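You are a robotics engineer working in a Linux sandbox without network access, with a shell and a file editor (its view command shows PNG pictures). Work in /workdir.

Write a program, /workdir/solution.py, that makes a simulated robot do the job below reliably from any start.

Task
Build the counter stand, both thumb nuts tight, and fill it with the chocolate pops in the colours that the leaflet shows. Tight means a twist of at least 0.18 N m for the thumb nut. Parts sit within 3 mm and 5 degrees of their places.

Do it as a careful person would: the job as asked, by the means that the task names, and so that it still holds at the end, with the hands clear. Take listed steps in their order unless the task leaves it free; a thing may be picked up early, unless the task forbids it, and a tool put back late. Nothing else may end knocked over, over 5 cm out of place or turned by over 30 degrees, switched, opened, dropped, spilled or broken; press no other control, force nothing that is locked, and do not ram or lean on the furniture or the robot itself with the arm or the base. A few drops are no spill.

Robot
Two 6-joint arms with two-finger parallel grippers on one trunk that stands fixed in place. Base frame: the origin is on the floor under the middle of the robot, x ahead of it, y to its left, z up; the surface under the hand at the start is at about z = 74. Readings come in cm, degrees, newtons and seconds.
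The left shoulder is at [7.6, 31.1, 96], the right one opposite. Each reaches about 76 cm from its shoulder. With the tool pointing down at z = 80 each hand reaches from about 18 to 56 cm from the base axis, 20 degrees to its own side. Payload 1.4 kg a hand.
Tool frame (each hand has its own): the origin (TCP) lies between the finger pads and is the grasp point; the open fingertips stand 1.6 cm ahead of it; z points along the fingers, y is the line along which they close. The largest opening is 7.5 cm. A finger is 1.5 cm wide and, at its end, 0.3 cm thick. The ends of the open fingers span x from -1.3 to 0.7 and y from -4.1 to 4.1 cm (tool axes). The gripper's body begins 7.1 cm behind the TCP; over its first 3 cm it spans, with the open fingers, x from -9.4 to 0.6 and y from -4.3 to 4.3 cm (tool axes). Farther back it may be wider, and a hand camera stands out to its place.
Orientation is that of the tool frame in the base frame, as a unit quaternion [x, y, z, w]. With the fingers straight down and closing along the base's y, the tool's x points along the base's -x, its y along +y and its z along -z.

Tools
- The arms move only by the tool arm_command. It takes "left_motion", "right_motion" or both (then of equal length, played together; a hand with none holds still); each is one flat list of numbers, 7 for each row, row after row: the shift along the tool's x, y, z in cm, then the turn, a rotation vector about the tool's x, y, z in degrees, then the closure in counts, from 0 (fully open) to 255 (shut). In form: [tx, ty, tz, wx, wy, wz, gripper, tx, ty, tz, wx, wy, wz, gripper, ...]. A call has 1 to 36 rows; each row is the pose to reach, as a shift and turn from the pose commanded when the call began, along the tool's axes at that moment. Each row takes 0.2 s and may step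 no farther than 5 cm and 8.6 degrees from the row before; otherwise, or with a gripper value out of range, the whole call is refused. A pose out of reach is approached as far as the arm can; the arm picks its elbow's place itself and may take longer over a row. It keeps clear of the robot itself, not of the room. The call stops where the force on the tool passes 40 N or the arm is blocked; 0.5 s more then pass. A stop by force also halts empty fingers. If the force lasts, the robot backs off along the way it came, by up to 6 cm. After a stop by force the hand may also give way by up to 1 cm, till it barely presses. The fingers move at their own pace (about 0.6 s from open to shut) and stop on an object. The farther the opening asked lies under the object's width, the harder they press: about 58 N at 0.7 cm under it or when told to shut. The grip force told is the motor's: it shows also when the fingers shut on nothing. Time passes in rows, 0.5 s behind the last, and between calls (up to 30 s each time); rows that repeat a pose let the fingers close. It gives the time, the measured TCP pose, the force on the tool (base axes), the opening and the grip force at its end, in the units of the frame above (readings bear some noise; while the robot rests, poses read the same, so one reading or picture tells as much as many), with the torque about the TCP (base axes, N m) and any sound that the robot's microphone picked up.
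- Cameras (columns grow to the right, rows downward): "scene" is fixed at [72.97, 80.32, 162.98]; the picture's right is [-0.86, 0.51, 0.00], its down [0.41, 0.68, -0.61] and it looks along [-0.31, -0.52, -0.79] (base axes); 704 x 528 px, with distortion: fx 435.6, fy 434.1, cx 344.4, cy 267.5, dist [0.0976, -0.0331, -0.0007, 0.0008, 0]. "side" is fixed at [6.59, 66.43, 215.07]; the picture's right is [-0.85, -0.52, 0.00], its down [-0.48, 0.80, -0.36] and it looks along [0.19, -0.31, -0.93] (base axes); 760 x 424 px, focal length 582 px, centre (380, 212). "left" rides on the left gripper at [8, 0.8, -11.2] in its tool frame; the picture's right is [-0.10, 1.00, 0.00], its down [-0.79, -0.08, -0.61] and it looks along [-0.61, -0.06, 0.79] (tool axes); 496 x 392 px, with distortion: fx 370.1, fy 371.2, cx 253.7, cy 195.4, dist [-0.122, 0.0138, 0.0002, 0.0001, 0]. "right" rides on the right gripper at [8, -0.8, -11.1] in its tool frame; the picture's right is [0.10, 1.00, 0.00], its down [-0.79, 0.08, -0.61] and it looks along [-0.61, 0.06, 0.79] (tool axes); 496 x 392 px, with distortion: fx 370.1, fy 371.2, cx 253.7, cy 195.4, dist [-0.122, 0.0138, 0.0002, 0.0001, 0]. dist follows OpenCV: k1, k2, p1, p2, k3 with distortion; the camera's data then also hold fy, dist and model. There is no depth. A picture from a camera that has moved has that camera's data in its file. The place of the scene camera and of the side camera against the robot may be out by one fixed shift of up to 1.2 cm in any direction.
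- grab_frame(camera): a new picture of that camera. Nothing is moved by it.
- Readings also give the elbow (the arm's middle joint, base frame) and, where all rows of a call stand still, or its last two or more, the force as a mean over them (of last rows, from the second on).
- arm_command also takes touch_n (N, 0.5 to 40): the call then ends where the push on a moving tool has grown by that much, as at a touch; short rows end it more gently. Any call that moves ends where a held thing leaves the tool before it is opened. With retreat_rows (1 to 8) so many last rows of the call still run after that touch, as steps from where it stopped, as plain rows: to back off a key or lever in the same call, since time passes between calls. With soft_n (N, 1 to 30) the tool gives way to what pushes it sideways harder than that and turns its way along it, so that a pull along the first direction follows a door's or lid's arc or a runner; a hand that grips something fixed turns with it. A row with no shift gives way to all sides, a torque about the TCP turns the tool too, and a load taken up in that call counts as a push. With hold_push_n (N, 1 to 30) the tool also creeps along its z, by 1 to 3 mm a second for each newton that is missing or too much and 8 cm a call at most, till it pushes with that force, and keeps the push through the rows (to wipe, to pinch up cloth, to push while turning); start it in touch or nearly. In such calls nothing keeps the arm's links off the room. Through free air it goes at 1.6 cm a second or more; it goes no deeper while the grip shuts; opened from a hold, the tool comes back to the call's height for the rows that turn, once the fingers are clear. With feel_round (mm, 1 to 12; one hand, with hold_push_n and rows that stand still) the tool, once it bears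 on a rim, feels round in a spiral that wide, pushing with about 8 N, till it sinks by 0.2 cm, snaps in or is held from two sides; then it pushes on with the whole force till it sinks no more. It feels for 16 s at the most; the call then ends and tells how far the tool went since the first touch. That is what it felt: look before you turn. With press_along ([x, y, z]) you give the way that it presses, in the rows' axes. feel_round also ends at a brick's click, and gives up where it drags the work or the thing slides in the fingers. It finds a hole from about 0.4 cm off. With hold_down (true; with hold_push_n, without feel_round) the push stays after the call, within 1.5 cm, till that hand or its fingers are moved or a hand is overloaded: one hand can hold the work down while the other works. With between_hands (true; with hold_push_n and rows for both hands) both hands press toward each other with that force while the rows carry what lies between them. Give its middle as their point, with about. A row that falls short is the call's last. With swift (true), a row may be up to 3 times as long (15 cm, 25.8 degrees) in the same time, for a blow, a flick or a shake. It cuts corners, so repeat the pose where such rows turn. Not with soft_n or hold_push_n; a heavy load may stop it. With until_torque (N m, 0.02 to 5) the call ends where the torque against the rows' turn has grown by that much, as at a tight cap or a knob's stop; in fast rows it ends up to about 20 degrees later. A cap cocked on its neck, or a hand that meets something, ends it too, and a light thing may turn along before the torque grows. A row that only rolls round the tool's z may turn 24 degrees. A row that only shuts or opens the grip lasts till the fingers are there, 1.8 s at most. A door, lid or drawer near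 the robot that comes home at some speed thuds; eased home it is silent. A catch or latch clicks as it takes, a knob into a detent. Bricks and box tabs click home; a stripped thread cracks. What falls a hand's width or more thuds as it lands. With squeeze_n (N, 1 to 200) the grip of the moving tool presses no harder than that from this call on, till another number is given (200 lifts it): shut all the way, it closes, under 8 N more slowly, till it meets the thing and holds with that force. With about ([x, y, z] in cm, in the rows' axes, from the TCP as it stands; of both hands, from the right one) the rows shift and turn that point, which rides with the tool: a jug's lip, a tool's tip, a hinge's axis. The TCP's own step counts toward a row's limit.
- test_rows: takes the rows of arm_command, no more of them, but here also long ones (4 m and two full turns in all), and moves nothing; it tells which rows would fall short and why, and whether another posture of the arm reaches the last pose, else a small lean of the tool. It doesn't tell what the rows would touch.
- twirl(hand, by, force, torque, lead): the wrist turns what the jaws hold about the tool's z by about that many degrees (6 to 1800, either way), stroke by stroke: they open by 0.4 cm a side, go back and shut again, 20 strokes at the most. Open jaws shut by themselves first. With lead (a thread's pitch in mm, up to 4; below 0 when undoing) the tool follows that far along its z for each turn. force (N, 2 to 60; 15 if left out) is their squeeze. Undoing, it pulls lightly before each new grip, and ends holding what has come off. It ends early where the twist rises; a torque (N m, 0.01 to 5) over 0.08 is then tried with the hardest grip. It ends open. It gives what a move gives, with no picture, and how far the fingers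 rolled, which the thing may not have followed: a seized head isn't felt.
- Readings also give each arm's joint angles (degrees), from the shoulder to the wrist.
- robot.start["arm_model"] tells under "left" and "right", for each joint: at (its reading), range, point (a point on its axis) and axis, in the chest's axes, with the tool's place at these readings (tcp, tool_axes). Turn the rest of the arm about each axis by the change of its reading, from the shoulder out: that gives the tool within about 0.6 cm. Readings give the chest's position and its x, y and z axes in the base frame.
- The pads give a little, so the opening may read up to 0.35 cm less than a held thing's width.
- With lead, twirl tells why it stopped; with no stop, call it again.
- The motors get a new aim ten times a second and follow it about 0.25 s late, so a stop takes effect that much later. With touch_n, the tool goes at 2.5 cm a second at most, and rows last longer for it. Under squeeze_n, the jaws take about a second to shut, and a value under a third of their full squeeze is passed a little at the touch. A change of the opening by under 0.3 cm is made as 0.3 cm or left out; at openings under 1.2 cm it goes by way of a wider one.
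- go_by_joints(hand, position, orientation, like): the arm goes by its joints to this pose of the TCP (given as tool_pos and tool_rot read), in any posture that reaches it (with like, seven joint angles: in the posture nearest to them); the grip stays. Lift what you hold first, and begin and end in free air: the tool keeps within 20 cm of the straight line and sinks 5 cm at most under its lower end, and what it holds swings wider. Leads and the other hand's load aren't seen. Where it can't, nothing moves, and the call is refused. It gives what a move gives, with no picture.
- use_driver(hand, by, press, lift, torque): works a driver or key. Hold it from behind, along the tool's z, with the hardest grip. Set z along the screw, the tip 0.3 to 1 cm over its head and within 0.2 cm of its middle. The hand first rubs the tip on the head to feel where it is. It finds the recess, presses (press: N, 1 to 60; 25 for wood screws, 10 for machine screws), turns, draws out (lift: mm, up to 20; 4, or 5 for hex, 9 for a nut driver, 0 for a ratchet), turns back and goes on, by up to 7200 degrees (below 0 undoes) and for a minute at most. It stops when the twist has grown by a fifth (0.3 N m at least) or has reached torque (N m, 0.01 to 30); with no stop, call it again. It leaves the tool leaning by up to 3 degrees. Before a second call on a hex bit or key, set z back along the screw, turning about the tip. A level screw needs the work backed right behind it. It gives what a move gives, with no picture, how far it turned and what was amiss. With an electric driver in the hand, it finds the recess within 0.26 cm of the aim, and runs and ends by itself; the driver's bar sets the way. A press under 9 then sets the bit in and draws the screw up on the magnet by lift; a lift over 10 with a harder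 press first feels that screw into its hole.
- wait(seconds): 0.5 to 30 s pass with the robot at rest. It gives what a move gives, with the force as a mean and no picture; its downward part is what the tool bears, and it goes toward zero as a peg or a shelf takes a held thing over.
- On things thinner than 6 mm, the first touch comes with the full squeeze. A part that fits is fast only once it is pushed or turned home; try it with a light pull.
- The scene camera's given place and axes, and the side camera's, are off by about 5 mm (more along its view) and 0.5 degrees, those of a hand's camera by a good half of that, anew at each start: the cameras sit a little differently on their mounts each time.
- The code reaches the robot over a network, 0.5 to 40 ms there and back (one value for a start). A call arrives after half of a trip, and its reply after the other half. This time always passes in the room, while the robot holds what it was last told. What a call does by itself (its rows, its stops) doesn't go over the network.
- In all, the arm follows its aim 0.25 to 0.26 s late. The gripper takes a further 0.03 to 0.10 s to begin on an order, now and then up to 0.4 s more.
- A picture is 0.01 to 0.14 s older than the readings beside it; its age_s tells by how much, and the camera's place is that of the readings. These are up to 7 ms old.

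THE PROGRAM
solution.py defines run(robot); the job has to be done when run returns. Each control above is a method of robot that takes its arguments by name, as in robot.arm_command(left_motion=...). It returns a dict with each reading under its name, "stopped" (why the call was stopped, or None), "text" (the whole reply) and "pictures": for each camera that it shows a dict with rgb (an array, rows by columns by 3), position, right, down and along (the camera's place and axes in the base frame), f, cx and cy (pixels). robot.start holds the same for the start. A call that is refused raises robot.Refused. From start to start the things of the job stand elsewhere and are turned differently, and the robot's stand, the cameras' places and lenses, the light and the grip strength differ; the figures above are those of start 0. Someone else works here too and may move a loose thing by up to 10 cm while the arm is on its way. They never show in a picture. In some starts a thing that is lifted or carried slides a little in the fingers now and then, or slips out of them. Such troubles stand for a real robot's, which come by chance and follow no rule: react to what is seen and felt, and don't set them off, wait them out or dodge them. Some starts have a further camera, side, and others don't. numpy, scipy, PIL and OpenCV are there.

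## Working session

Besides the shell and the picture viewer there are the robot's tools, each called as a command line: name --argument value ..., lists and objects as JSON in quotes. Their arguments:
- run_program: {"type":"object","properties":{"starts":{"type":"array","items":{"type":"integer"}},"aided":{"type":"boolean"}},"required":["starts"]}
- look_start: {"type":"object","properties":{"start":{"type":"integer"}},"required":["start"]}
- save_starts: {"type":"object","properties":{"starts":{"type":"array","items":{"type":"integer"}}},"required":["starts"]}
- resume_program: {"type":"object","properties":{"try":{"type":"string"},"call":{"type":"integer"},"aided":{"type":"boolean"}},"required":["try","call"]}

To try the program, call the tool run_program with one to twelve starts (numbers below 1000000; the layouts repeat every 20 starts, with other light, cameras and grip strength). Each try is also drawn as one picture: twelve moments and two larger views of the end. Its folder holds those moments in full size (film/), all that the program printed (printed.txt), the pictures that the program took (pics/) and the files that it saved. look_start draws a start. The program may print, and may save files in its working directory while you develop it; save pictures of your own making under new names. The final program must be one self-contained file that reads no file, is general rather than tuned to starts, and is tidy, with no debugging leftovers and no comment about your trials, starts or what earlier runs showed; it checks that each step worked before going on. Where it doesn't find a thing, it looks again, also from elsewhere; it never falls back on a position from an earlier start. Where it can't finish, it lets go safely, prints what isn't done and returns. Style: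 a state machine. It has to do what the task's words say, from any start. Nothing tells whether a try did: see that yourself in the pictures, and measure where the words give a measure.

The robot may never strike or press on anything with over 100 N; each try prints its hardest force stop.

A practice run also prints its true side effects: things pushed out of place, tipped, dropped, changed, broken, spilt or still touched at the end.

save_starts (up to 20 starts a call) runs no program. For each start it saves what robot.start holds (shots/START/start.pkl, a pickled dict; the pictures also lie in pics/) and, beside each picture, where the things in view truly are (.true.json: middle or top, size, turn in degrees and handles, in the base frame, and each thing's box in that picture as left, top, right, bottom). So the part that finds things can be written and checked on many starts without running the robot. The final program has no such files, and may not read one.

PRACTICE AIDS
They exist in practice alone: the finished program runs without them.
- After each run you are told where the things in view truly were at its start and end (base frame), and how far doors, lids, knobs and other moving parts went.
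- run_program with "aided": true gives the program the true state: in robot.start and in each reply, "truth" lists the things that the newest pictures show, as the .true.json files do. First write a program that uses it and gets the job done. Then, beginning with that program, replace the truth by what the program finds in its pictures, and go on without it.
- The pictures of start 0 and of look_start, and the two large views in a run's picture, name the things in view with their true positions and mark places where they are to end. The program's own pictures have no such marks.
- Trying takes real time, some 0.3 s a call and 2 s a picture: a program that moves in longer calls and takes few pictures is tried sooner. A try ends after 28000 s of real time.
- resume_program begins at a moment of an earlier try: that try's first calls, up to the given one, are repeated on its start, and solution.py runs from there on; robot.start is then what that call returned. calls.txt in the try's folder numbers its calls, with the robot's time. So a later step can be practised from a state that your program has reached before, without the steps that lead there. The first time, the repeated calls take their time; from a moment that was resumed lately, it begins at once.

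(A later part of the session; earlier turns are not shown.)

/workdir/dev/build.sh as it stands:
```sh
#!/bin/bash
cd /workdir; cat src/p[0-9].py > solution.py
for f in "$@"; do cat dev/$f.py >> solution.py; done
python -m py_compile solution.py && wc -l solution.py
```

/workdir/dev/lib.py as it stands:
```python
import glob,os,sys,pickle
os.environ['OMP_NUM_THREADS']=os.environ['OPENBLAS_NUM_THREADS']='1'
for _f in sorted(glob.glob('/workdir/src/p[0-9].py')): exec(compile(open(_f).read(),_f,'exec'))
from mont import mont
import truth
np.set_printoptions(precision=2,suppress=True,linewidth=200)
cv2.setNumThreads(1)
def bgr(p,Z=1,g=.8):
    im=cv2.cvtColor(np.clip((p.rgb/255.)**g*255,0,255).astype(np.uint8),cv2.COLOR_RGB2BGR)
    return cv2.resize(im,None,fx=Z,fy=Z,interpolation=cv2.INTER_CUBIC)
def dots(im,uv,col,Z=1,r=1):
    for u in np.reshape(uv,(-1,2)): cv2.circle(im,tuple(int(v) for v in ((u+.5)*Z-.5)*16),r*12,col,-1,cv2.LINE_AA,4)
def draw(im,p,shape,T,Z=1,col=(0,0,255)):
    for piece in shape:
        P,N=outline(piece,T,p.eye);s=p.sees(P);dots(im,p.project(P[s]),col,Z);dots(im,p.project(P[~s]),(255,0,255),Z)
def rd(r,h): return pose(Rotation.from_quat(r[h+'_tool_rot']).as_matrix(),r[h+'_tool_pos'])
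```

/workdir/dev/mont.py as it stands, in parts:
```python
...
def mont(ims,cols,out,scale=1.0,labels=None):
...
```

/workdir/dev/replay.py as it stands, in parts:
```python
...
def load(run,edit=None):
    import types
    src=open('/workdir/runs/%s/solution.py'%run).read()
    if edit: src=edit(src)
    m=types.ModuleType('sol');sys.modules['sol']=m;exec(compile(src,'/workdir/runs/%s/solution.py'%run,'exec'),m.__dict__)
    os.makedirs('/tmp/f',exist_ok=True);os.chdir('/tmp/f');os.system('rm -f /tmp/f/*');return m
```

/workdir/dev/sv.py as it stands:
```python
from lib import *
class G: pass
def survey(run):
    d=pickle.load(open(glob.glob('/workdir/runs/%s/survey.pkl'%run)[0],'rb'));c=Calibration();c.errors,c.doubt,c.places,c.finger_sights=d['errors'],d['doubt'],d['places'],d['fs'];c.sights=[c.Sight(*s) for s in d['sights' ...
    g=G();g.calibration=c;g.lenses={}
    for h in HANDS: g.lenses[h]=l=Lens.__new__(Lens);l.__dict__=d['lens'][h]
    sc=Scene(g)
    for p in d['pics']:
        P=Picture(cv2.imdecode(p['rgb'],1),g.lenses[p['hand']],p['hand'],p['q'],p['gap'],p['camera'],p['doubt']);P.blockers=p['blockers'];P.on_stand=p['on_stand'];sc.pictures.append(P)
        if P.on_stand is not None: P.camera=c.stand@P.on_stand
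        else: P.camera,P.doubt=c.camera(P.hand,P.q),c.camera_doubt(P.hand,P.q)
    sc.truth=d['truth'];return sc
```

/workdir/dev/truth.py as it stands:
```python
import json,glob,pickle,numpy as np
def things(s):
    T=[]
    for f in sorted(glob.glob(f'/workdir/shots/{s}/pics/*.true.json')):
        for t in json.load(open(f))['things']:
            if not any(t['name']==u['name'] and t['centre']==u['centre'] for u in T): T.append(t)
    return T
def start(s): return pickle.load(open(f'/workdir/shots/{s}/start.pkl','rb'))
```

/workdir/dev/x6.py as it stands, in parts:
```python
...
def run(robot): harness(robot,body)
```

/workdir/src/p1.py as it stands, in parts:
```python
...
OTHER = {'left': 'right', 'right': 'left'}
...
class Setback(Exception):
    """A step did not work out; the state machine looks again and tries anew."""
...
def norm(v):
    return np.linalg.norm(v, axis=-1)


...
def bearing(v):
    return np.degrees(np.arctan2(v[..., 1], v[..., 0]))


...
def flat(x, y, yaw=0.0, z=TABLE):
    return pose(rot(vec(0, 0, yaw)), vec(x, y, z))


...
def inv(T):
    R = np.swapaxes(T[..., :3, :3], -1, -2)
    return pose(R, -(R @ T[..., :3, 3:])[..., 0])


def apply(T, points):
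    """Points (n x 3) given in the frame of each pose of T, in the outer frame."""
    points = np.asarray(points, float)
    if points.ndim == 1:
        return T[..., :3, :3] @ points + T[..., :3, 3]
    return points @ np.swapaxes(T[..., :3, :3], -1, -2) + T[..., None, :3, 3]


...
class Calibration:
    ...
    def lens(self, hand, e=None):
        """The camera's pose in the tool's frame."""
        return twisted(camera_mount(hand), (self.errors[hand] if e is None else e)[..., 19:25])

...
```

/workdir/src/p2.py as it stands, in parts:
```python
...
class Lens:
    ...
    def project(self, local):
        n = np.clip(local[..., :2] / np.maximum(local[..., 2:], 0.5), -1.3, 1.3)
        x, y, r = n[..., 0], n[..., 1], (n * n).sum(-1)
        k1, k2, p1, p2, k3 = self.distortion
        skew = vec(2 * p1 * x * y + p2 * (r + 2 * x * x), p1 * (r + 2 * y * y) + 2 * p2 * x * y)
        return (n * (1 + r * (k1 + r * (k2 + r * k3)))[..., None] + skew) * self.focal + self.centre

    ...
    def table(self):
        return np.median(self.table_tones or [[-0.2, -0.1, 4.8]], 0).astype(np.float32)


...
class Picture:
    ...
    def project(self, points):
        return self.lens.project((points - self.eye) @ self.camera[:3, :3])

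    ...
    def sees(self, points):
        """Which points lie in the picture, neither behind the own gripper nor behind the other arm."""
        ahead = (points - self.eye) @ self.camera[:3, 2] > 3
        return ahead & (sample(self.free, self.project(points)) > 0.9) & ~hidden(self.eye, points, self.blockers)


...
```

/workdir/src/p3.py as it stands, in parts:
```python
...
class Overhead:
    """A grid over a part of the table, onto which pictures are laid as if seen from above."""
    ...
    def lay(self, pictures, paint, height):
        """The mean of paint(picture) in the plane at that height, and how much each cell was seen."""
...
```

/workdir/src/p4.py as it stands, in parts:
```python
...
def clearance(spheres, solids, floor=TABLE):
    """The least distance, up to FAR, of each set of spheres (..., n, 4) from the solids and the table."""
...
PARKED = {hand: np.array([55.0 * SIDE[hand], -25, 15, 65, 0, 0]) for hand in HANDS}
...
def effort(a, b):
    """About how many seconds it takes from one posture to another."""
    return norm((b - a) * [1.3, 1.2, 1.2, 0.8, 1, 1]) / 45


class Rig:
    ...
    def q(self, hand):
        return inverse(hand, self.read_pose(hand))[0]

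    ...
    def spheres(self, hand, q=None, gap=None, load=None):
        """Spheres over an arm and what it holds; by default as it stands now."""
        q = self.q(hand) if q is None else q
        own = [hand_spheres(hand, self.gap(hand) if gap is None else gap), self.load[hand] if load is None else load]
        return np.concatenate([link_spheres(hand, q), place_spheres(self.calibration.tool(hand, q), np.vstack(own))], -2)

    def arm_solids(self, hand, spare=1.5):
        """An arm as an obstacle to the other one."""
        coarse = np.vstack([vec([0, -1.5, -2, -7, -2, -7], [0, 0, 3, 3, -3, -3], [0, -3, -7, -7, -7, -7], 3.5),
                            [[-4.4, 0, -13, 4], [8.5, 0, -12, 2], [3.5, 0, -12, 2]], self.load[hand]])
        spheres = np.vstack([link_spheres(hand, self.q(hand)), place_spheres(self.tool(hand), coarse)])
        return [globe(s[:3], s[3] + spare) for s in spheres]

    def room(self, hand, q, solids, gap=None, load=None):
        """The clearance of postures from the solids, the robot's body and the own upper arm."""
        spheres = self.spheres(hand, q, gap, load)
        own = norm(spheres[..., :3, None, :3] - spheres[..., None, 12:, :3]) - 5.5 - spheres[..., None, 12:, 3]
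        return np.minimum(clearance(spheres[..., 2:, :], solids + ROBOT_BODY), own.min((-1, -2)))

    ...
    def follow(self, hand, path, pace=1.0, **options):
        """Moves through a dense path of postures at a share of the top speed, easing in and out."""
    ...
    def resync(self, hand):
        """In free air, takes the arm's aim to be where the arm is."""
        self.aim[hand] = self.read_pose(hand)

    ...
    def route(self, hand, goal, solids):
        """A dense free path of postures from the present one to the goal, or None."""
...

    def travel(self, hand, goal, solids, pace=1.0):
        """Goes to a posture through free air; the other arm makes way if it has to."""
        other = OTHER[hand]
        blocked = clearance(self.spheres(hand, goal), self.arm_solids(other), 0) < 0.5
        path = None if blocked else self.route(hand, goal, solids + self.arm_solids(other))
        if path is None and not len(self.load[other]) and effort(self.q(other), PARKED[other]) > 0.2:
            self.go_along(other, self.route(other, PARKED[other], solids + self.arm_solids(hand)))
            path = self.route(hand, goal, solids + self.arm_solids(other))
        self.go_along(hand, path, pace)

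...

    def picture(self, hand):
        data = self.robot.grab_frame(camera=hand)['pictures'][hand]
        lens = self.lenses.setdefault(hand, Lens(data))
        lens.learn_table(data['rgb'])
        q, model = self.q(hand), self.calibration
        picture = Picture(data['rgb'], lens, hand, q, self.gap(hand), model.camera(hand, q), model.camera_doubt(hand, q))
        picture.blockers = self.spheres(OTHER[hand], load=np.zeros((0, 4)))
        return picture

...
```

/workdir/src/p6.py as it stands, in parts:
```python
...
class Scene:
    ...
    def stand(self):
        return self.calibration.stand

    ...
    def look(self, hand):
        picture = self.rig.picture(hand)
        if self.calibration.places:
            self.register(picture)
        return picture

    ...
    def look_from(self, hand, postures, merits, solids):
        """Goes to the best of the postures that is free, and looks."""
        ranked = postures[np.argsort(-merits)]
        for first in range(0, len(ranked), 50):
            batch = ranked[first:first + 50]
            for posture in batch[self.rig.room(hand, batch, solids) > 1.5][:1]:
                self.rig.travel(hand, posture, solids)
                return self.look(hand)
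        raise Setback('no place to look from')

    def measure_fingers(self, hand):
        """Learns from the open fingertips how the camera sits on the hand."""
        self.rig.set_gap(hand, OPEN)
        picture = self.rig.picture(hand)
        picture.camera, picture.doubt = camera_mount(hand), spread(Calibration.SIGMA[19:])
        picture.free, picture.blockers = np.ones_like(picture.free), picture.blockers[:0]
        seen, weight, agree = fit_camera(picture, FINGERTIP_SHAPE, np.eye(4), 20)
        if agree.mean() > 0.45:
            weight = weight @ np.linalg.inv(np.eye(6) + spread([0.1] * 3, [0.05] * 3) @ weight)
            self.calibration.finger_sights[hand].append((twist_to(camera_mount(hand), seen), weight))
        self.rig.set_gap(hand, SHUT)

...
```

View /workdir/start0/pics/000_scene.png

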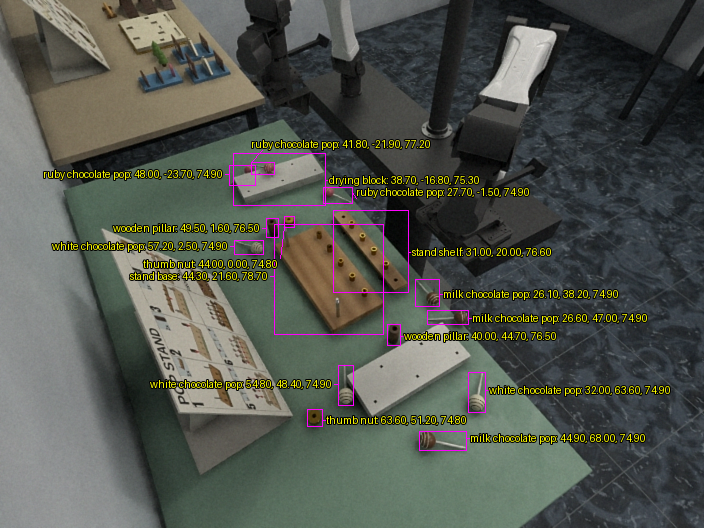

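```bash
cd /workdir/dev; python -c "
import truth,json
for t in truth.things(0): print({k:v for k,v in t.items() if k!='box'})
" | cut -c1-330; cat mont.py; ls ../runs/007_start5 ../runs/007_start5/pics | head -40
```

```text
{'name': 'stand base', 'centre': [44.3, 21.6, 78.7], 'size': [30.0, 14.0, 9.4], 'yaw': -89.0, 'tilt': 0, 'foot_top_z': [74.0, 83.4]}
{'name': 'stand shelf', 'centre': [31.0, 20.0, 76.6], 'size': [29.6, 4.0, 2.8], 'yaw': -90.0, 'tilt': 0, 'foot_top_z': [75.2, 78.0]}
{'name': 'wooden pillar', 'centre': [40.0, 44.7, 76.5], 'size': [2.4, 2.4, 5.0], 'yaw': -98.0, 'tilt': 0, 'foot_top_z': [74.0, 79.0]}
{'name': 'wooden pillar', 'centre': [49.5, 1.6, 76.5], 'size': [2.4, 2.4, 5.0], 'yaw': 83.0, 'tilt': 0, 'foot_top_z': [74.0, 79.0]}
{'name': 'milk chocolate pop', 'centre': [26.1, 38.2, 74.9], 'size': [3.1, 2.9, 8.9], 'yaw': 176.0, 'tilt': 80, 'foot_top_z': [72.7, 77.2]}
{'name': 'white chocolate pop', 'centre': [57.2, 2.5, 74.9], 'size': [3.1, 2.9, 8.9], 'yaw': -149.0, 'tilt': 80, 'foot_top_z': [72.7, 77.2]}
{'name': 'ruby chocolate pop', 'centre': [27.7, -1.5, 74.9], 'size': [3.1, 2.9, 8.9], 'yaw': 34.0, 'tilt': 80, 'foot_top_z': [72.7, 77.2]}
{'name': 'milk chocolate pop', 'centre': [44.9, 68.0, 74.9], 'size': [3.1, 2.9, 8.9], 'yaw': 52.0, 'tilt': 80, 'foot_top_z': [72.7, 77.2]}
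{'name': 'white chocolate pop', 'centre': [32.0, 63.6, 74.9], 'size': [3.1, 2.9, 8.9], 'yaw': 128.0, 'tilt': 80, 'foot_top_z': [72.7, 77.2]}
{'name': 'ruby chocolate pop', 'centre': [41.8, -21.9, 77.2], 'size': [3.1, 2.9, 8.9], 'yaw': 38.0, 'tilt': 74, 'foot_top_z': [73.9, 80.5]}
{'name': 'milk chocolate pop', 'centre': [26.6, 47.0, 74.9], 'size': [3.1, 2.9, 8.9], 'yaw': -122.0, 'tilt': 80, 'foot_top_z': [72.6, 77.3]}
{'name': 'white chocolate pop', 'centre': [54.8, 48.4, 74.9], 'size': [3.1, 2.9, 8.9], 'yaw': 152.0, 'tilt': 80, 'foot_top_z': [72.7, 77.2]}
{'name': 'ruby chocolate pop', 'centre': [48.0, -23.7, 74.9], 'size': [3.1, 2.9, 8.9], 'yaw': -79.0, 'tilt': 80, 'foot_top_z': [72.7, 77.2]}
{'name': 'thumb nut', 'centre': [63.6, 51.2, 74.8], 'size': [2.9, 2.8, 1.6], 'yaw': -52.0, 'tilt': 0, 'foot_top_z': [74.0, 75.6]}
{'name': 'thumb nut', 'centre': [44.0, 0.0, 74.8], 'size': [2.9, 2.8, 1.6], 'yaw': 163.0, 'tilt': 0, 'foot_top_z': [74.0, 75.6]}
{'name': 'drying block', 'centre': [38.7, -16.8, 75.3], 'size': [9.6, 25.0, 2.6], 'yaw': -95.0, 'tilt': 0, 'foot_top_z': [74.0, 76.6]}
import cv2,numpy as np,sys
def mont(ims,cols,out,scale=1.0,labels=None):
    ims=[cv2.resize(i,None,fx=scale,fy=scale,interpolation=cv2.INTER_CUBIC if scale>1 else cv2.INTER_AREA) for i in ims]
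    h=max(i.shape[0] for i in ims);w=max(i.shape[1] for i in ims)
    rows=(len(ims)+cols-1)//cols
    M=np.zeros((rows*h,cols*w,3),np.uint8)
    for k,i in enumerate(ims):
        M[(k//cols)*h:(k//cols)*h+i.shape[0],(k%cols)*w:(k%cols)*w+i.shape[1]]=i
        if labels: cv2.putText(M,str(labels[k]),((k%cols)*w+4,(k//cols)*h+16),0,0.55,(0,255,255),1,cv2.LINE_AA)
    cv2.imwrite(out,M)
../runs/007_start5:
calls.txt
dbg.txt
film
film.png
log.pkl
pics
printed.txt
solution.py
survey.pkl

../runs/007_start5/pics:
000_left.json
000_left.png
000_right.json
000_right.png
000_scene.json
000_scene.png
000_side.json
000_side.png
002_left.json
002_left.png
005_right.json
005_right.png
009_left.json
009_left.png
011_left.json
011_left.png
014_left.json
014_left.png
016_left.json
016_left.png
019_left.json
019_left.png
021_left.json
021_left.png
025_left.json
025_left.png
030_right.json
030_right.png
```

```bash
cd /workdir; python - <<'E'
import re
s=open('src/p6.py').read()
old=s[s.index("        ranked = postures[np.argsort(-merits)]\n"):s.index("    def measure_fingers")]
new='''        ranked = postures[np.argsort(-merits)][:600]
        for posture in ranked[self.rig.room(hand, ranked, solids) > 1.5][:40:8]:
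            if self.rig.reach(hand, posture, solids):
                return self.look(hand)
        raise Setback('no place to look from')

'''
s=s.replace(old,new);open('src/p6.py','w').write(s)
s=open('src/p4.py').read()
old=s[s.index("    def travel(self"):s.index("    def picture(self")]
new='''    def reach(self, hand, goal, solids, pace=1.0):
        """Goes to a posture through free air, if there is a way; the other arm makes room if it has to."""
        other = OTHER[hand]
        blocked = clearance(self.spheres(hand, goal), self.arm_solids(other), 0) < 0.5
        path = None if blocked else self.route(hand, goal, solids + self.arm_solids(other))
        if path is None and not len(self.load[other]) and effort(self.q(other), PARKED[other]) > 0.2:
            if self.go_along(other, self.route(other, PARKED[other], solids + self.arm_solids(hand))):
                path = self.route(hand, goal, solids + self.arm_solids(other))
        return self.go_along(hand, path, pace)

    def travel(self, hand, goal, solids, pace=1.0):
        if not self.reach(hand, goal, solids, pace):
            raise Setback('no free way for the %s arm' % hand)

    def go_along(self, hand, path, pace=1.0):
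        if path is None:
            return False
        self.resync(hand)
        if not self.follow(hand, path[1:], pace):
            raise Setback('the %s arm was stopped: %s' % (hand, self.reply['stopped']))
        return True

'''
s=s.replace(old,new);open('src/p4.py','w').write(s)
E
dev/build.sh dbg x6
```

```text
1132 solution.py
```

run_program --starts '[100,101,102,103,106,107,108,109,111,116]' --aided true

```text
start 100: the program ran to its end; ended at 102 s after 56 calls; force stops 0; side effects: none; picture: runs/008_start100/film.png
truly, at the start (base frame, cm): stand base middle [44.3, 21.6, 78.7], turned -89.0 degrees; stand shelf middle [31.0, 20.0, 76.6], turned -90.0 degrees; wooden pillar middle [40.0, 44.7, 76.5], turned -98.0 degrees; wooden pillar middle [49.5, 1.6, 76.5], turned 83.0 degrees; milk chocolate pop middle [26.1, 38.2, 74.9], turned 176.0 degrees; white chocolate pop middle [57.2, 2.5, 74.9], turned -149.0 degrees; ruby chocolate pop middle [27.7, -1.5, 74.9], turned 34.0 degrees; milk chocolate pop middle [44.9, 68.0, 74.9], turned 52.0 degrees; white chocolate pop middle [32.0, 63.6, 74.9], turned 128.0 degrees; ruby chocolate pop middle [41.8, -21.9, 77.2], turned 38.0 degrees; milk chocolate pop middle [26.6, 47.0, 74.9], turned -122.0 degrees; white chocolate pop middle [54.8, 48.4, 74.9], turned 152.0 degrees; ruby chocolate pop middle [48.0, -23.7, 74.9], turned -79.0 degrees; thumb nut middle [63.6, 51.2, 74.8], turned -52.0 degrees; thumb nut middle [44.0, 0.0, 74.8], turned 163.0 degrees; drying block middle [38.7, -16.8, 75.3], turned -95.0 degrees
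truly, at the end (base frame, cm): stand base middle [44.3, 21.6, 78.7], turned -89.0 degrees; stand shelf middle [31.0, 20.0, 76.6], turned -90.0 degrees; wooden pillar middle [40.0, 44.7, 76.5], turned -98.0 degrees; wooden pillar middle [49.5, 1.6, 76.5], turned 83.0 degrees; milk chocolate pop middle [26.1, 38.2, 74.9], turned 176.0 degrees; white chocolate pop middle [57.2, 2.5, 74.9], turned -149.0 degrees; ruby chocolate pop middle [27.7, -1.5, 74.9], turned 34.0 degrees; milk chocolate pop middle [44.9, 68.0, 74.9], turned 52.0 degrees; white chocolate pop middle [32.0, 63.6, 74.9], turned 128.0 degrees; ruby chocolate pop middle [41.8, -21.9, 77.2], turned 38.0 degrees; milk chocolate pop middle [26.6, 47.0, 74.9], turned -122.0 degrees; white chocolate pop middle [54.8, 48.4, 74.9], turned 152.0 degrees; ruby chocolate pop middle [48.0, -23.7, 74.9], turned -79.0 degrees; thumb nut middle [63.6, 51.2, 74.8], turned -52.0 degrees; thumb nut middle [44.0, 0.0, 74.8], turned 163.0 degrees; drying block middle [41.5, 52.5, 75.3], turned -90.0 degrees
23 pictures [array([42.91, 21.31,  0.84])]

start 101: the program ran to its end; ended at 86 s after 55 calls; force stops 0; side effects: none; picture: runs/008_start101/film.png
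truly, at the start (base frame, cm): stand base middle [48.9, 12.3, 78.7], turned -87.0 degrees; stand shelf middle [34.6, 11.4, 76.6], turned -92.0 degrees; wooden pillar middle [63.1, 26.2, 76.5], turned 59.0 degrees; wooden pillar middle [43.1, -32.2, 76.5], turned 123.0 degrees; milk chocolate pop middle [31.3, 43.5, 74.9], turned -176.0 degrees; white chocolate pop middle [56.8, -11.0, 74.9], turned 146.0 degrees; ruby chocolate pop middle [33.7, -29.8, 74.9], turned -129.0 degrees; milk chocolate pop middle [58.7, 54.9, 74.9], turned -31.0 degrees; white chocolate pop middle [34.9, 31.8, 74.9], turned -109.0 degrees; ruby chocolate pop middle [35.8, -12.4, 74.9], turned 76.0 degrees; milk chocolate pop middle [61.1, 35.0, 74.9], turned -80.0 degrees; white chocolate pop middle [63.3, 13.1, 74.9], turned -41.0 degrees; ruby chocolate pop middle [63.3, -1.4, 74.9], turned -70.0 degrees; thumb nut middle [41.1, 54.9, 74.8], turned -143.0 degrees; thumb nut middle [45.4, -9.3, 74.8], turned 123.0 degrees; drying block middle [46.5, 42.5, 75.3], turned -90.0 degrees
truly, at the end (base frame, cm): stand base middle [48.9, 12.3, 78.7], turned -87.0 degrees; stand shelf middle [34.6, 11.4, 76.6], turned -92.0 degrees; wooden pillar middle [63.1, 26.2, 76.5], turned 59.0 degrees; wooden pillar middle [43.1, -32.2, 76.5], turned 123.0 degrees; milk chocolate pop middle [31.3, 43.5, 74.9], turned -176.0 degrees; white chocolate pop middle [56.8, -11.0, 74.9], turned 146.0 degrees; ruby chocolate pop middle [33.7, -29.8, 74.9], turned -129.0 degrees; milk chocolate pop middle [58.7, 54.9, 74.9], turned -31.0 degrees; white chocolate pop middle [34.9, 31.8, 74.9], turned -109.0 degrees; ruby chocolate pop middle [35.8, -12.4, 74.9], turned 76.0 degrees; milk chocolate pop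 middle [61.1, 35.0, 74.9], turned -80.0 degrees; white chocolate pop middle [63.3, 13.1, 74.9], turned -41.0 degrees; ruby chocolate pop middle [63.3, -1.4, 74.9], turned -70.0 degrees; thumb nut middle [41.1, 54.9, 74.8], turned -143.0 degrees; thumb nut middle [45.4, -9.3, 74.8], turned 123.0 degrees; drying block middle [46.5, -22.5, 75.3], turned -90.0 degrees
23 pictures [array([49.27, 12.39,  3.26])]

start 102: the program ran to its end; ended at 88 s after 56 calls; force stops 0; side effects: none; picture: runs/008_start102/film.png
truly, at the start (base frame, cm): stand base middle [50.8, 20.6, 78.7], turned -90.0 degrees; stand shelf middle [34.4, 15.0, 76.6], turned -92.0 degrees; wooden pillar middle [61.3, 7.0, 76.5], turned -102.0 degrees; wooden pillar middle [51.3, -22.5, 76.5], turned -75.0 degrees; milk chocolate pop middle [64.5, 28.7, 75.4], turned -63.0 degrees; white chocolate pop middle [36.7, -5.0, 74.9], turned 118.0 degrees; ruby chocolate pop middle [36.5, -26.0, 74.9], turned -94.0 degrees; milk chocolate pop middle [62.0, 40.9, 74.9], turned -99.0 degrees; white chocolate pop middle [32.4, 45.4, 74.9], turned 72.0 degrees; ruby chocolate pop middle [53.2, -5.0, 75.0], turned 42.0 degrees; milk chocolate pop middle [56.7, 47.3, 74.9], turned -101.0 degrees; white chocolate pop middle [48.5, 42.1, 74.9], turned -85.0 degrees; ruby chocolate pop middle [32.7, -19.2, 74.9], turned -137.0 degrees; thumb nut middle [75.4, 45.5, 74.8], turned 127.0 degrees; thumb nut middle [57.3, -3.6, 74.8], turned 40.0 degrees; drying block middle [46.5, -12.5, 75.3], turned -90.0 degrees
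truly, at the end (base frame, cm): stand base middle [50.8, 20.6, 78.7], turned -90.0 degrees; stand shelf middle [34.4, 15.0, 76.6], turned -92.0 degrees; wooden pillar middle [61.3, 7.0, 76.5], turned -102.0 degrees; wooden pillar middle [51.3, -22.5, 76.5], turned -75.0 degrees; milk chocolate pop middle [64.5, 28.7, 75.4], turned -63.0 degrees; white chocolate pop middle [36.7, -5.0, 74.9], turned 118.0 degrees; ruby chocolate pop middle [36.5, -26.0, 74.9], turned -94.0 degrees; milk chocolate pop middle [62.0, 40.9, 74.9], turned -99.0 degrees; white chocolate pop middle [32.4, 45.4, 74.9], turned 72.0 degrees; ruby chocolate pop middle [53.2, -5.0, 75.0], turned 42.0 degrees; milk chocolate pop middle [56.7, 47.3, 74.9], turned -101.0 degrees; white chocolate pop middle [48.5, 42.1, 74.9], turned -85.0 degrees; ruby chocolate pop middle [32.7, -19.2, 74.9], turned -137.0 degrees; thumb nut middle [75.4, 45.5, 74.8], turned 127.0 degrees; thumb nut middle [57.3, -3.6, 74.8], turned 40.0 degrees; drying block middle [46.5, -12.5, 75.3], turned -90.0 degrees
23 pictures [array([51.15, 20.15, -0.9 ])]

start 103: the program ran to its end; ended at 88 s after 57 calls; force stops 0; side effects: none; picture: runs/008_start103/film.png
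truly, at the start (base frame, cm): stand base middle [42.5, 28.5, 78.7], turned -91.0 degrees; stand shelf middle [27.7, 27.9, 76.6], turned 90.0 degrees; wooden pillar middle [59.8, 46.5, 76.5], turned -28.0 degrees; wooden pillar middle [36.2, -20.0, 76.5], turned -98.0 degrees; milk chocolate pop middle [37.3, 49.6, 74.9], turned 52.0 degrees; white chocolate pop middle [31.5, 6.7, 74.9], turned -90.0 degrees; ruby chocolate pop middle [47.7, -14.8, 74.9], turned -96.0 degrees; milk chocolate pop middle [56.8, 35.4, 74.9], turned 76.0 degrees; white chocolate pop middle [33.0, 78.0, 74.9], turned -144.0 degrees; ruby chocolate pop middle [62.8, 6.2, 74.9], turned -84.0 degrees; milk chocolate pop middle [45.9, 76.6, 74.9], turned -72.0 degrees; white chocolate pop middle [59.3, 57.5, 74.9], turned 94.0 degrees; ruby chocolate pop middle [55.3, 25.4, 74.9], turned -160.0 degrees; thumb nut middle [56.4, 70.7, 74.8], turned 176.0 degrees; thumb nut middle [40.2, 9.4, 74.8], turned 96.0 degrees; drying block middle [43.5, -4.7, 75.3], turned -86.0 degrees
truly, at the end (base frame, cm): stand base middle [42.5, 28.5, 78.7], turned -91.0 degrees; stand shelf middle [27.7, 27.9, 76.6], turned 90.0 degrees; wooden pillar middle [59.8, 46.5, 76.5], turned -28.0 degrees; wooden pillar middle [36.2, -20.0, 76.5], turned -98.0 degrees; milk chocolate pop middle [37.3, 49.6, 74.9], turned 52.0 degrees; white chocolate pop middle [31.5, 6.7, 74.9], turned -90.0 degrees; ruby chocolate pop middle [47.7, -14.8, 74.9], turned -96.0 degrees; milk chocolate pop middle [56.8, 35.4, 74.9], turned 76.0 degrees; white chocolate pop middle [33.0, 78.0, 74.9], turned -144.0 degrees; ruby chocolate pop middle [62.8, 6.2, 74.9], turned -84.0 degrees; milk chocolate pop middle [45.9, 76.6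, 74.9], turned -72.0 degrees; white chocolate pop middle [59.3, 57.5, 74.9], turned 94.0 degrees; ruby chocolate pop middle [55.3, 25.4, 74.9], turned -160.0 degrees; thumb nut middle [56.4, 70.7, 74.8], turned 176.0 degrees; thumb nut middle [40.2, 9.4, 74.8], turned 96.0 degrees; drying block middle [41.5, 62.5, 75.3], turned -90.0 degrees
24 pictures [array([41.88, 28.3 , -1.5 ])]

start 106: the program ran to its end; ended at 86 s after 57 calls; force stops 0; side effects: none; picture: runs/008_start106/film.png
truly, at the start (base frame, cm): stand base middle [48.0, 29.3, 78.7], turned -90.0 degrees; stand shelf middle [34.9, 26.0, 76.6], turned -84.0 degrees; wooden pillar middle [58.9, 37.8, 76.5], turned 8.0 degrees; wooden pillar middle [45.6, -23.9, 76.5], turned -63.0 degrees; milk chocolate pop middle [59.7, 30.8, 74.9], turned 15.0 degrees; white chocolate pop middle [63.7, 1.2, 74.9], turned 7.0 degrees; ruby chocolate pop middle [62.5, 14.9, 74.9], turned -58.0 degrees; milk chocolate pop middle [40.8, 47.9, 76.2], turned -150.0 degrees; white chocolate pop middle [46.0, 73.3, 74.9], turned 9.0 degrees; ruby chocolate pop middle [38.6, -1.1, 74.9], turned -101.0 degrees; milk chocolate pop middle [72.4, 54.3, 74.9], turned 9.0 degrees; white chocolate pop middle [66.5, 53.9, 74.9], turned -140.0 degrees; ruby chocolate pop middle [48.3, -15.7, 74.9], turned -88.0 degrees; thumb nut middle [29.4, 48.7, 74.8], turned 9.0 degrees; thumb nut middle [47.5, 7.1, 74.8], turned -116.0 degrees; drying block middle [46.5, -7.5, 75.3], turned -90.0 degrees
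truly, at the end (base frame, cm): stand base middle [48.0, 29.3, 78.7], turned -90.0 degrees; stand shelf middle [34.9, 26.0, 76.6], turned -84.0 degrees; wooden pillar middle [58.9, 37.8, 76.5], turned 8.0 degrees; wooden pillar middle [45.6, -23.9, 76.5], turned -63.0 degrees; milk chocolate pop middle [59.7, 30.8, 74.9], turned 15.0 degrees; white chocolate pop middle [63.7, 1.2, 74.9], turned 7.0 degrees; ruby chocolate pop middle [62.5, 14.9, 74.9], turned -58.0 degrees; milk chocolate pop middle [40.8, 47.9, 76.2], turned -150.0 degrees; white chocolate pop middle [46.0, 73.3, 74.9], turned 9.0 degrees; ruby chocolate pop middle [38.6, -1.1, 74.9], turned -101.0 degrees; milk chocolate pop middle [72.4, 54.3, 74.9], turned 9.0 degrees; white chocolate pop middle [66.5, 53.9, 74.9], turned -140.0 degrees; ruby chocolate pop middle [48.3, -15.7, 74.9], turned -88.0 degrees; thumb nut middle [29.4, 48.7, 74.8], turned 9.0 degrees; thumb nut middle [47.5, 7.1, 74.8], turned -116.0 degrees; drying block middle [46.5, 57.5, 75.3], turned -90.0 degrees
23 pictures [array([46.81, 29.22,  0.46])]

start 107: the program ran to its end; ended at 84 s after 54 calls; force stops 0; side effects: none; picture: runs/008_start107/film.png
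truly, at the start (base frame, cm): stand base middle [43.7, 7.7, 78.7], turned -88.0 degrees; stand shelf middle [30.8, 11.5, 76.6], turned -93.0 degrees; wooden pillar middle [49.4, 56.2, 76.5], turned -159.0 degrees; wooden pillar middle [32.1, -12.0, 76.5], turned 125.0 degrees; milk chocolate pop middle [38.8, 53.1, 74.9], turned -24.0 degrees; white chocolate pop middle [25.4, -31.7, 74.7], turned 43.0 degrees; ruby chocolate pop middle [60.1, -5.0, 74.9], turned 28.0 degrees; milk chocolate pop middle [44.4, 33.5, 74.9], turned -108.0 degrees; white chocolate pop middle [58.8, 47.5, 74.9], turned -58.0 degrees; ruby chocolate pop middle [40.9, -32.7, 74.9], turned -11.0 degrees; milk chocolate pop middle [55.6, 38.0, 74.9], turned -30.0 degrees; white chocolate pop middle [60.5, 18.6, 74.9], turned 57.0 degrees; ruby chocolate pop middle [45.8, -12.3, 74.9], turned -96.0 degrees; thumb nut middle [57.9, 8.8, 74.8], turned 33.0 degrees; thumb nut middle [46.3, -38.5, 74.8], turned -90.0 degrees; drying block middle [41.5, 42.5, 75.3], turned -90.0 degrees
truly, at the end (base frame, cm): stand base middle [43.7, 7.7, 78.7], turned -88.0 degrees; stand shelf middle [30.8, 11.5, 76.6], turned -93.0 degrees; wooden pillar middle [49.4, 56.2, 76.5], turned -159.0 degrees; wooden pillar middle [32.1, -12.0, 76.5], turned 125.0 degrees; milk chocolate pop middle [38.8, 53.1, 74.9], turned -24.0 degrees; white chocolate pop middle [25.4, -31.7, 74.7], turned 43.0 degrees; ruby chocolate pop middle [60.1, -5.0, 74.9], turned 28.0 degrees; milk chocolate pop middle [44.4, 33.5, 74.9], turned -108.0 degrees; white chocolate pop middle [58.8, 47.5, 74.9], turned -58.0 degrees; ruby chocolate pop middle [40.9, -32.7, 74.9], turned -11.0 degrees; milk chocolate pop middle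 [55.6, 38.0, 74.9], turned -30.0 degrees; white chocolate pop middle [60.5, 18.6, 74.9], turned 57.0 degrees; ruby chocolate pop middle [45.8, -12.3, 74.9], turned -96.0 degrees; thumb nut middle [57.9, 8.8, 74.8], turned 33.0 degrees; thumb nut middle [46.3, -38.5, 74.8], turned -90.0 degrees; drying block middle [41.5, 42.5, 75.3], turned -90.0 degrees
23 pictures [array([44.  ,  7.68,  1.87])]

start 108: the program ran to its end; ended at 89 s after 57 calls; force stops 0; side effects: none; picture: runs/008_start108/film.png
truly, at the start (base frame, cm): stand base middle [50.0, 16.2, 78.7], turned -97.0 degrees; stand shelf middle [34.5, 15.7, 76.6], turned -97.0 degrees; wooden pillar middle [37.9, 33.4, 76.5], turned -137.0 degrees; wooden pillar middle [65.2, 10.4, 76.5], turned -57.0 degrees; milk chocolate pop middle [52.0, 59.7, 74.9], turned 119.0 degrees; white chocolate pop middle [62.6, -2.0, 74.9], turned 174.0 degrees; ruby chocolate pop middle [37.9, -5.7, 74.9], turned -14.0 degrees; milk chocolate pop middle [65.1, 46.0, 74.9], turned -99.0 degrees; white chocolate pop middle [41.6, 60.9, 74.9], turned 17.0 degrees; ruby chocolate pop middle [30.4, -9.1, 74.9], turned -22.0 degrees; milk chocolate pop middle [54.2, 53.9, 74.9], turned 86.0 degrees; white chocolate pop middle [36.1, 33.9, 77.7], turned 97.0 degrees; ruby chocolate pop middle [45.7, -35.3, 74.9], turned -174.0 degrees; thumb nut middle [74.4, 54.2, 74.8], turned -153.0 degrees; thumb nut middle [67.2, -17.0, 74.8], turned -141.0 degrees; drying block middle [46.5, -17.5, 75.3], turned -90.0 degrees
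truly, at the end (base frame, cm): stand base middle [50.0, 16.2, 78.7], turned -97.0 degrees; stand shelf middle [34.5, 15.7, 76.6], turned -97.0 degrees; wooden pillar middle [37.9, 33.4, 76.5], turned -137.0 degrees; wooden pillar middle [65.2, 10.4, 76.5], turned -57.0 degrees; milk chocolate pop middle [52.0, 59.7, 74.9], turned 119.0 degrees; white chocolate pop middle [62.6, -2.0, 74.9], turned 174.0 degrees; ruby chocolate pop middle [37.9, -5.7, 74.9], turned -14.0 degrees; milk chocolate pop middle [65.1, 46.0, 74.9], turned -99.0 degrees; white chocolate pop middle [41.6, 60.9, 74.9], turned 17.0 degrees; ruby chocolate pop middle [30.4, -9.1, 74.9], turned -22.0 degrees; milk chocolate pop middle [54.2, 53.9, 74.9], turned 86.0 degrees; white chocolate pop middle [36.1, 33.9, 77.7], turned 97.0 degrees; ruby chocolate pop middle [45.7, -35.3, 74.9], turned -174.0 degrees; thumb nut middle [74.4, 54.2, 74.8], turned -153.0 degrees; thumb nut middle [67.2, -17.0, 74.8], turned -141.0 degrees; drying block middle [45.9, 44.3, 75.3], turned -85.0 degrees
24 pictures [array([50.13, 16.3 , -7.19])]

start 109: the program ran to its end; ended at 91 s after 61 calls; force stops 0; side effects: none; picture: runs/008_start109/film.png
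truly, at the start (base frame, cm): stand base middle [55.0, 13.2, 78.7], turned -92.0 degrees; stand shelf middle [42.9, 14.8, 76.6], turned -88.0 degrees; wooden pillar middle [69.6, 25.0, 76.5], turned -121.0 degrees; wooden pillar middle [48.8, -30.2, 76.5], turned -160.0 degrees; milk chocolate pop middle [73.8, 49.1, 74.9], turned -167.0 degrees; white chocolate pop middle [70.3, -9.7, 74.9], turned -137.0 degrees; ruby chocolate pop middle [40.5, -31.9, 74.9], turned -179.0 degrees; milk chocolate pop middle [54.7, 34.8, 74.9], turned -65.0 degrees; white chocolate pop middle [58.9, 62.0, 74.9], turned 16.0 degrees; ruby chocolate pop middle [68.5, 12.3, 74.9], turned 85.0 degrees; milk chocolate pop middle [44.3, 37.9, 74.9], turned -157.0 degrees; white chocolate pop middle [51.7, 50.1, 79.1], turned -35.0 degrees; ruby chocolate pop middle [36.5, -4.4, 74.9], turned -8.0 degrees; thumb nut middle [37.7, 34.1, 74.8], turned -36.0 degrees; thumb nut middle [48.9, -8.0, 74.8], turned -141.0 degrees; drying block middle [51.5, -17.5, 75.3], turned -90.0 degrees
truly, at the end (base frame, cm): stand base middle [55.0, 13.2, 78.7], turned -92.0 degrees; stand shelf middle [42.9, 14.8, 76.6], turned -88.0 degrees; wooden pillar middle [69.6, 25.0, 76.5], turned -121.0 degrees; wooden pillar middle [48.8, -30.2, 76.5], turned -160.0 degrees; milk chocolate pop middle [73.8, 49.1, 74.9], turned -167.0 degrees; white chocolate pop middle [70.3, -9.7, 74.9], turned -137.0 degrees; ruby chocolate pop middle [40.5, -31.9, 74.9], turned -179.0 degrees; milk chocolate pop middle [54.7, 34.8, 74.9], turned -65.0 degrees; white chocolate pop middle [58.9, 62.0, 74.9], turned 16.0 degrees; ruby chocolate pop middle [68.5, 12.3, 74.9], turned 85.0 degrees; milk chocolate pop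 middle [44.3, 37.9, 74.9], turned -157.0 degrees; white chocolate pop middle [51.7, 50.1, 79.1], turned -35.0 degrees; ruby chocolate pop middle [36.5, -4.4, 74.9], turned -8.0 degrees; thumb nut middle [37.7, 34.1, 74.8], turned -36.0 degrees; thumb nut middle [48.9, -8.0, 74.8], turned -141.0 degrees; drying block middle [51.5, -17.5, 75.3], turned -90.0 degrees
25 pictures [array([54.6 , 13.3 , -1.48])]

start 111: the program ran to its end; ended at 90 s after 61 calls; force stops 0; side effects: none; picture: runs/008_start111/film.png
truly, at the start (base frame, cm): stand base middle [37.8, 32.0, 78.7], turned 90.0 degrees; stand shelf middle [25.6, 36.5, 76.6], turned -89.0 degrees; wooden pillar middle [54.4, 49.3, 76.5], turned 22.0 degrees; wooden pillar middle [53.3, -8.0, 76.5], turned 9.0 degrees; milk chocolate pop middle [68.9, 56.9, 74.9], turned -149.0 degrees; white chocolate pop middle [20.9, 13.5, 74.7], turned 92.0 degrees; ruby chocolate pop middle [52.1, 22.0, 74.9], turned 69.0 degrees; milk chocolate pop middle [54.8, 37.3, 74.9], turned -54.0 degrees; white chocolate pop middle [57.5, 72.5, 74.9], turned -173.0 degrees; ruby chocolate pop middle [40.8, -4.5, 74.9], turned -88.0 degrees; milk chocolate pop middle [23.8, 58.7, 74.9], turned 50.0 degrees; white chocolate pop middle [46.5, 78.0, 74.9], turned -135.0 degrees; ruby chocolate pop middle [53.5, 8.5, 74.9], turned -107.0 degrees; thumb nut middle [66.1, 67.6, 74.8], turned 139.0 degrees; thumb nut middle [24.2, -9.9, 74.8], turned -50.0 degrees; drying block middle [42.4, 3.5, 75.3], turned -93.0 degrees
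truly, at the end (base frame, cm): stand base middle [37.8, 32.0, 78.7], turned 90.0 degrees; stand shelf middle [25.6, 36.5, 76.6], turned -89.0 degrees; wooden pillar middle [54.4, 49.3, 76.5], turned 22.0 degrees; wooden pillar middle [53.3, -8.0, 76.5], turned 9.0 degrees; milk chocolate pop middle [68.9, 56.9, 74.9], turned -149.0 degrees; white chocolate pop middle [20.9, 13.5, 74.7], turned 92.0 degrees; ruby chocolate pop middle [52.1, 22.0, 74.9], turned 69.0 degrees; milk chocolate pop middle [54.8, 37.3, 74.9], turned -54.0 degrees; white chocolate pop middle [57.5, 72.5, 74.9], turned -173.0 degrees; ruby chocolate pop middle [40.8, -4.5, 74.9], turned -88.0 degrees; milk chocolate pop middle [23.8, 58.7, 74.9], turned 50.0 degrees; white chocolate pop middle [46.5, 78.0, 74.9], turned -135.0 degrees; ruby chocolate pop middle [53.5, 8.5, 74.9], turned -107.0 degrees; thumb nut middle [66.1, 67.6, 74.8], turned 139.0 degrees; thumb nut middle [24.2, -9.9, 74.8], turned -50.0 degrees; drying block middle [42.4, 3.5, 75.3], turned -93.0 degrees
25 pictures [array([ 38.1 ,  32.22, 179.8 ])]

start 116: the program ran to its end; ended at 85 s after 58 calls; force stops 0; side effects: none; picture: runs/008_start116/film.png
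truly, at the start (base frame, cm): stand base middle [37.7, 32.5, 78.7], turned -89.0 degrees; stand shelf middle [21.7, 42.4, 76.0], turned 88.0 degrees; wooden pillar middle [55.0, 42.2, 76.5], turned 10.0 degrees; wooden pillar middle [54.6, 32.5, 76.5], turned 88.0 degrees; milk chocolate pop middle [23.2, 61.7, 74.9], turned -149.0 degrees; white chocolate pop middle [62.4, 17.0, 74.9], turned 130.0 degrees; ruby chocolate pop middle [46.6, -11.1, 74.9], turned -3.0 degrees; milk chocolate pop middle [50.7, 50.7, 74.9], turned 135.0 degrees; white chocolate pop middle [36.8, 79.5, 74.9], turned -38.0 degrees; ruby chocolate pop middle [28.6, -10.0, 74.9], turned 110.0 degrees; milk chocolate pop middle [33.5, 57.8, 74.9], turned 58.0 degrees; white chocolate pop middle [40.7, 54.6, 74.9], turned -149.0 degrees; ruby chocolate pop middle [58.6, -0.5, 74.9], turned 48.0 degrees; thumb nut middle [57.8, 67.4, 74.8], turned -45.0 degrees; thumb nut middle [23.2, 11.3, 74.8], turned 44.0 degrees; drying block middle [36.5, 2.5, 75.3], turned -90.0 degrees
truly, at the end (base frame, cm): stand base middle [37.7, 32.5, 78.7], turned -89.0 degrees; stand shelf middle [21.7, 42.4, 76.0], turned 88.0 degrees; wooden pillar middle [55.0, 42.2, 76.5], turned 10.0 degrees; wooden pillar middle [54.6, 32.5, 76.5], turned 88.0 degrees; milk chocolate pop middle [23.2, 61.7, 74.9], turned -149.0 degrees; white chocolate pop middle [62.4, 17.0, 74.9], turned 130.0 degrees; ruby chocolate pop middle [46.6, -11.1, 74.9], turned -3.0 degrees; milk chocolate pop middle [50.7, 50.7, 74.9], turned 135.0 degrees; white chocolate pop middle [36.8, 79.5, 74.9], turned -38.0 degrees; ruby chocolate pop middle [28.6, -10.0, 74.9], turned 110.0 degrees; milk chocolate pop middle [33.5, 57.8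, 74.9], turned 58.0 degrees; white chocolate pop middle [40.7, 54.6, 74.9], turned -149.0 degrees; ruby chocolate pop middle [58.6, -0.5, 74.9], turned 48.0 degrees; thumb nut middle [57.8, 67.4, 74.8], turned -45.0 degrees; thumb nut middle [23.2, 11.3, 74.8], turned 44.0 degrees; drying block middle [36.5, 2.5, 75.3], turned -90.0 degrees
23 pictures [array([36.37, 32.24,  0.52])]
```

```bash
cd /workdir/dev; cat > m1.py <<'E'
from sv import *
ims=[]
for r in sys.argv[1:]:
    sc=survey(r);S=sc.stand;v=Overhead(S[:2,3]-[24,62],S[:2,3]+[32,62],.16)
    im,seen=v.lay(sc.pictures,lambda p:p.rgb.astype(np.float32)*np.exp(4.8-p.lens.table[2]),1.0)
    ims.append(np.clip(im*1.1,0,255).astype(np.uint8)[::-1,::-1,::-1])
mont(ims,2,'/workdir/v/a.png')
E
python m1.py 008_start100 008_start102 008_start106 008_start108 008_start109 008_start116
```

```text
(no output)
```

View /workdir/v/a.png

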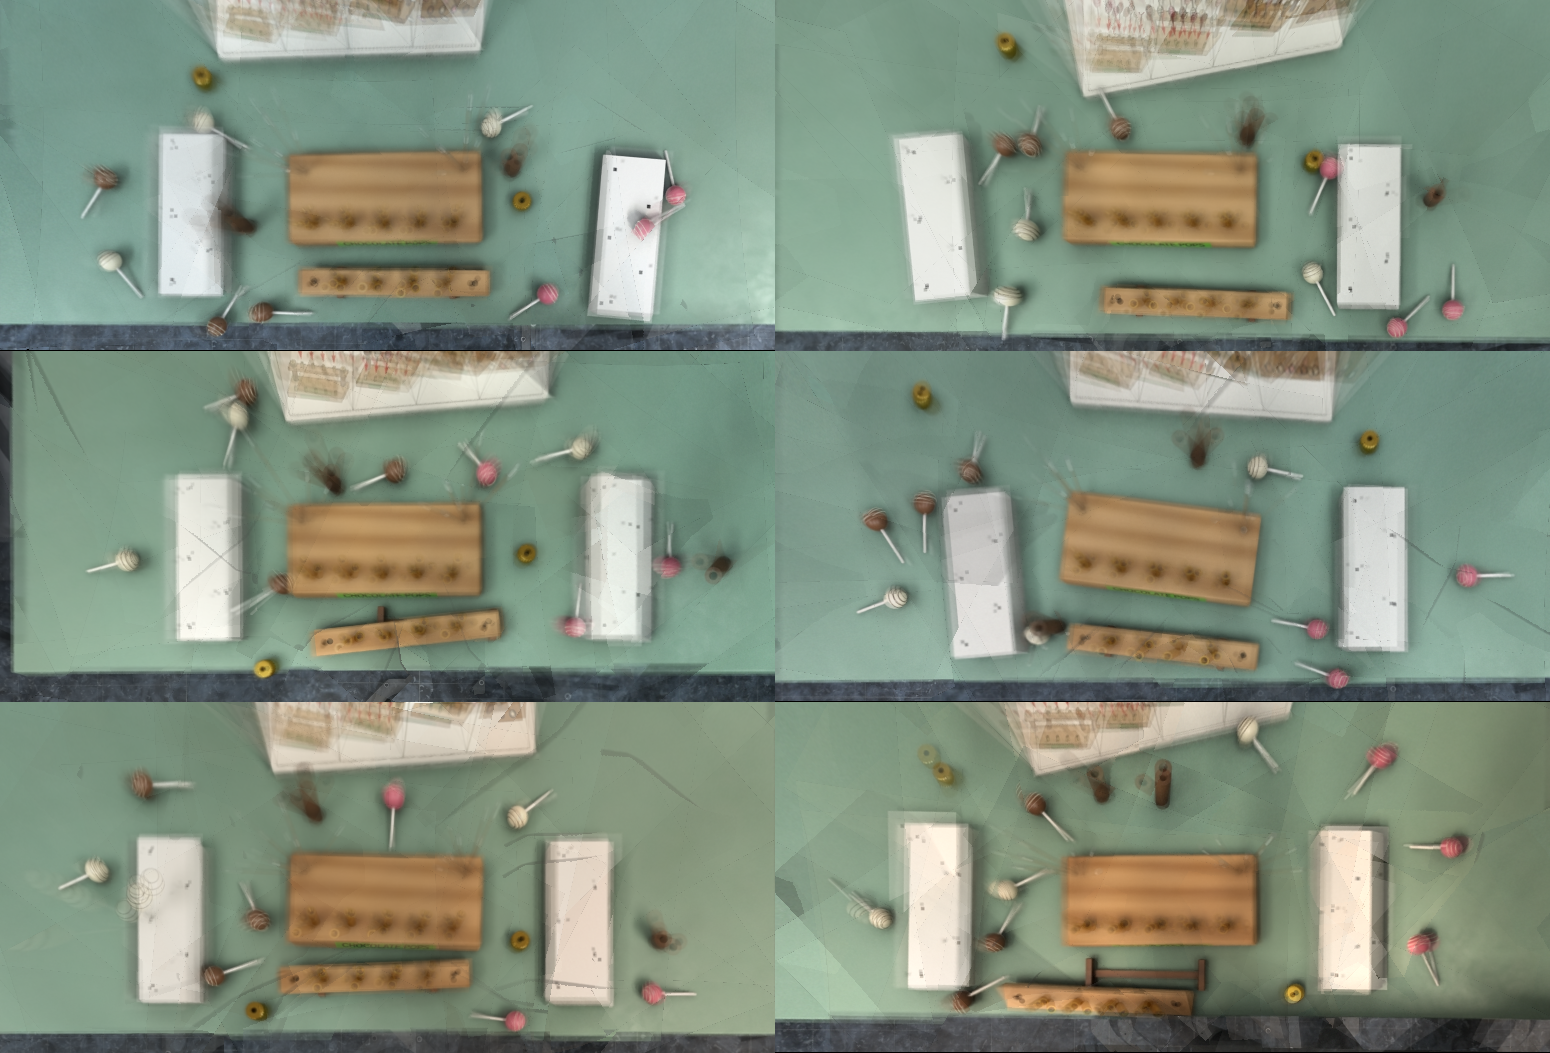

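```bash
cd /workdir/dev; cat >> sv.py <<'E'
RUNS=sorted(os.path.basename(os.path.dirname(f)) for f in glob.glob('/workdir/runs/*/survey.pkl'))
def truths(sc,run):
    """true things in the estimated frame: (kind, pose)"""
    k=int(run.split('start')[1])%20;T=list(sc.truth)
    for t in truth.things(k):
        if not any(t['name']==u['name'] and norm(np.subtract(t['centre'],u['centre']))<.5 for u in T): T.append(t)
    b=[t for t in T if t['name']=='stand base'][0];G=sc.stand@inv(flat(*b['centre'][:2],b['yaw']+90));out=[]
    for t in T: out.append((t['name'],apply(G,np.array(t['centre'],float)),t['yaw']+bearing(G[:3,0]),t['tilt']))
    return out
E
cat > m2.py <<'E'
from sv import *
ims=[]
for r in RUNS[:8]:
    sc=survey(r);n=0
    for kind in ['milk','white','white','ruby','wooden','thumb']:
      L=[t for t in truths(sc,r) if t[0].startswith(kind)];t=L[n%len(L)];n+=1
      P=[p for p in sc.pictures if p.sees(t[1][None])[0]];P.sort(key=lambda p:norm(p.eye-t[1]))
      for p in P[:1]+P[-1:]:
        u=p.project(t[1]);ims.append(cv2.getRectSubPix(bgr(p,1,1),(130,130),tuple(map(float,u))))
mont(ims,12,'/workdir/v/a.png')
E
python m2.py; python -c "
import truth
for t in truth.things(9)+truth.things(8):
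  if 'pop' in t['name']: print(t['name'],t['centre'],t['yaw'],t['tilt'],t.get('handles'))" | head -20
```

```text
milk chocolate pop [73.8, 49.1, 74.9] -167.0 80 None
white chocolate pop [70.3, -9.7, 74.9] -137.0 80 None
ruby chocolate pop [40.5, -31.9, 74.9] -179.0 80 None
milk chocolate pop [54.7, 34.8, 74.9] -65.0 80 None
white chocolate pop [58.9, 62.0, 74.9] 16.0 80 None
ruby chocolate pop [68.5, 12.3, 74.9] 85.0 80 None
milk chocolate pop [44.3, 37.9, 74.9] -157.0 80 None
white chocolate pop [51.7, 50.1, 79.1] -35.0 5 None
ruby chocolate pop [36.5, -4.4, 74.9] -8.0 80 None
milk chocolate pop [52.0, 59.7, 74.9] 119.0 80 None
white chocolate pop [62.6, -2.0, 74.9] 174.0 80 None
ruby chocolate pop [37.9, -5.7, 74.9] -14.0 80 None
milk chocolate pop [65.1, 46.0, 74.9] -99.0 80 None
white chocolate pop [41.6, 60.9, 74.9] 17.0 80 None
ruby chocolate pop [30.4, -9.1, 74.9] -22.0 80 None
milk chocolate pop [54.2, 53.9, 74.9] 86.0 80 None
white chocolate pop [36.1, 33.9, 77.7] 97.0 139 None
ruby chocolate pop [45.7, -35.3, 74.9] -174.0 80 None
```

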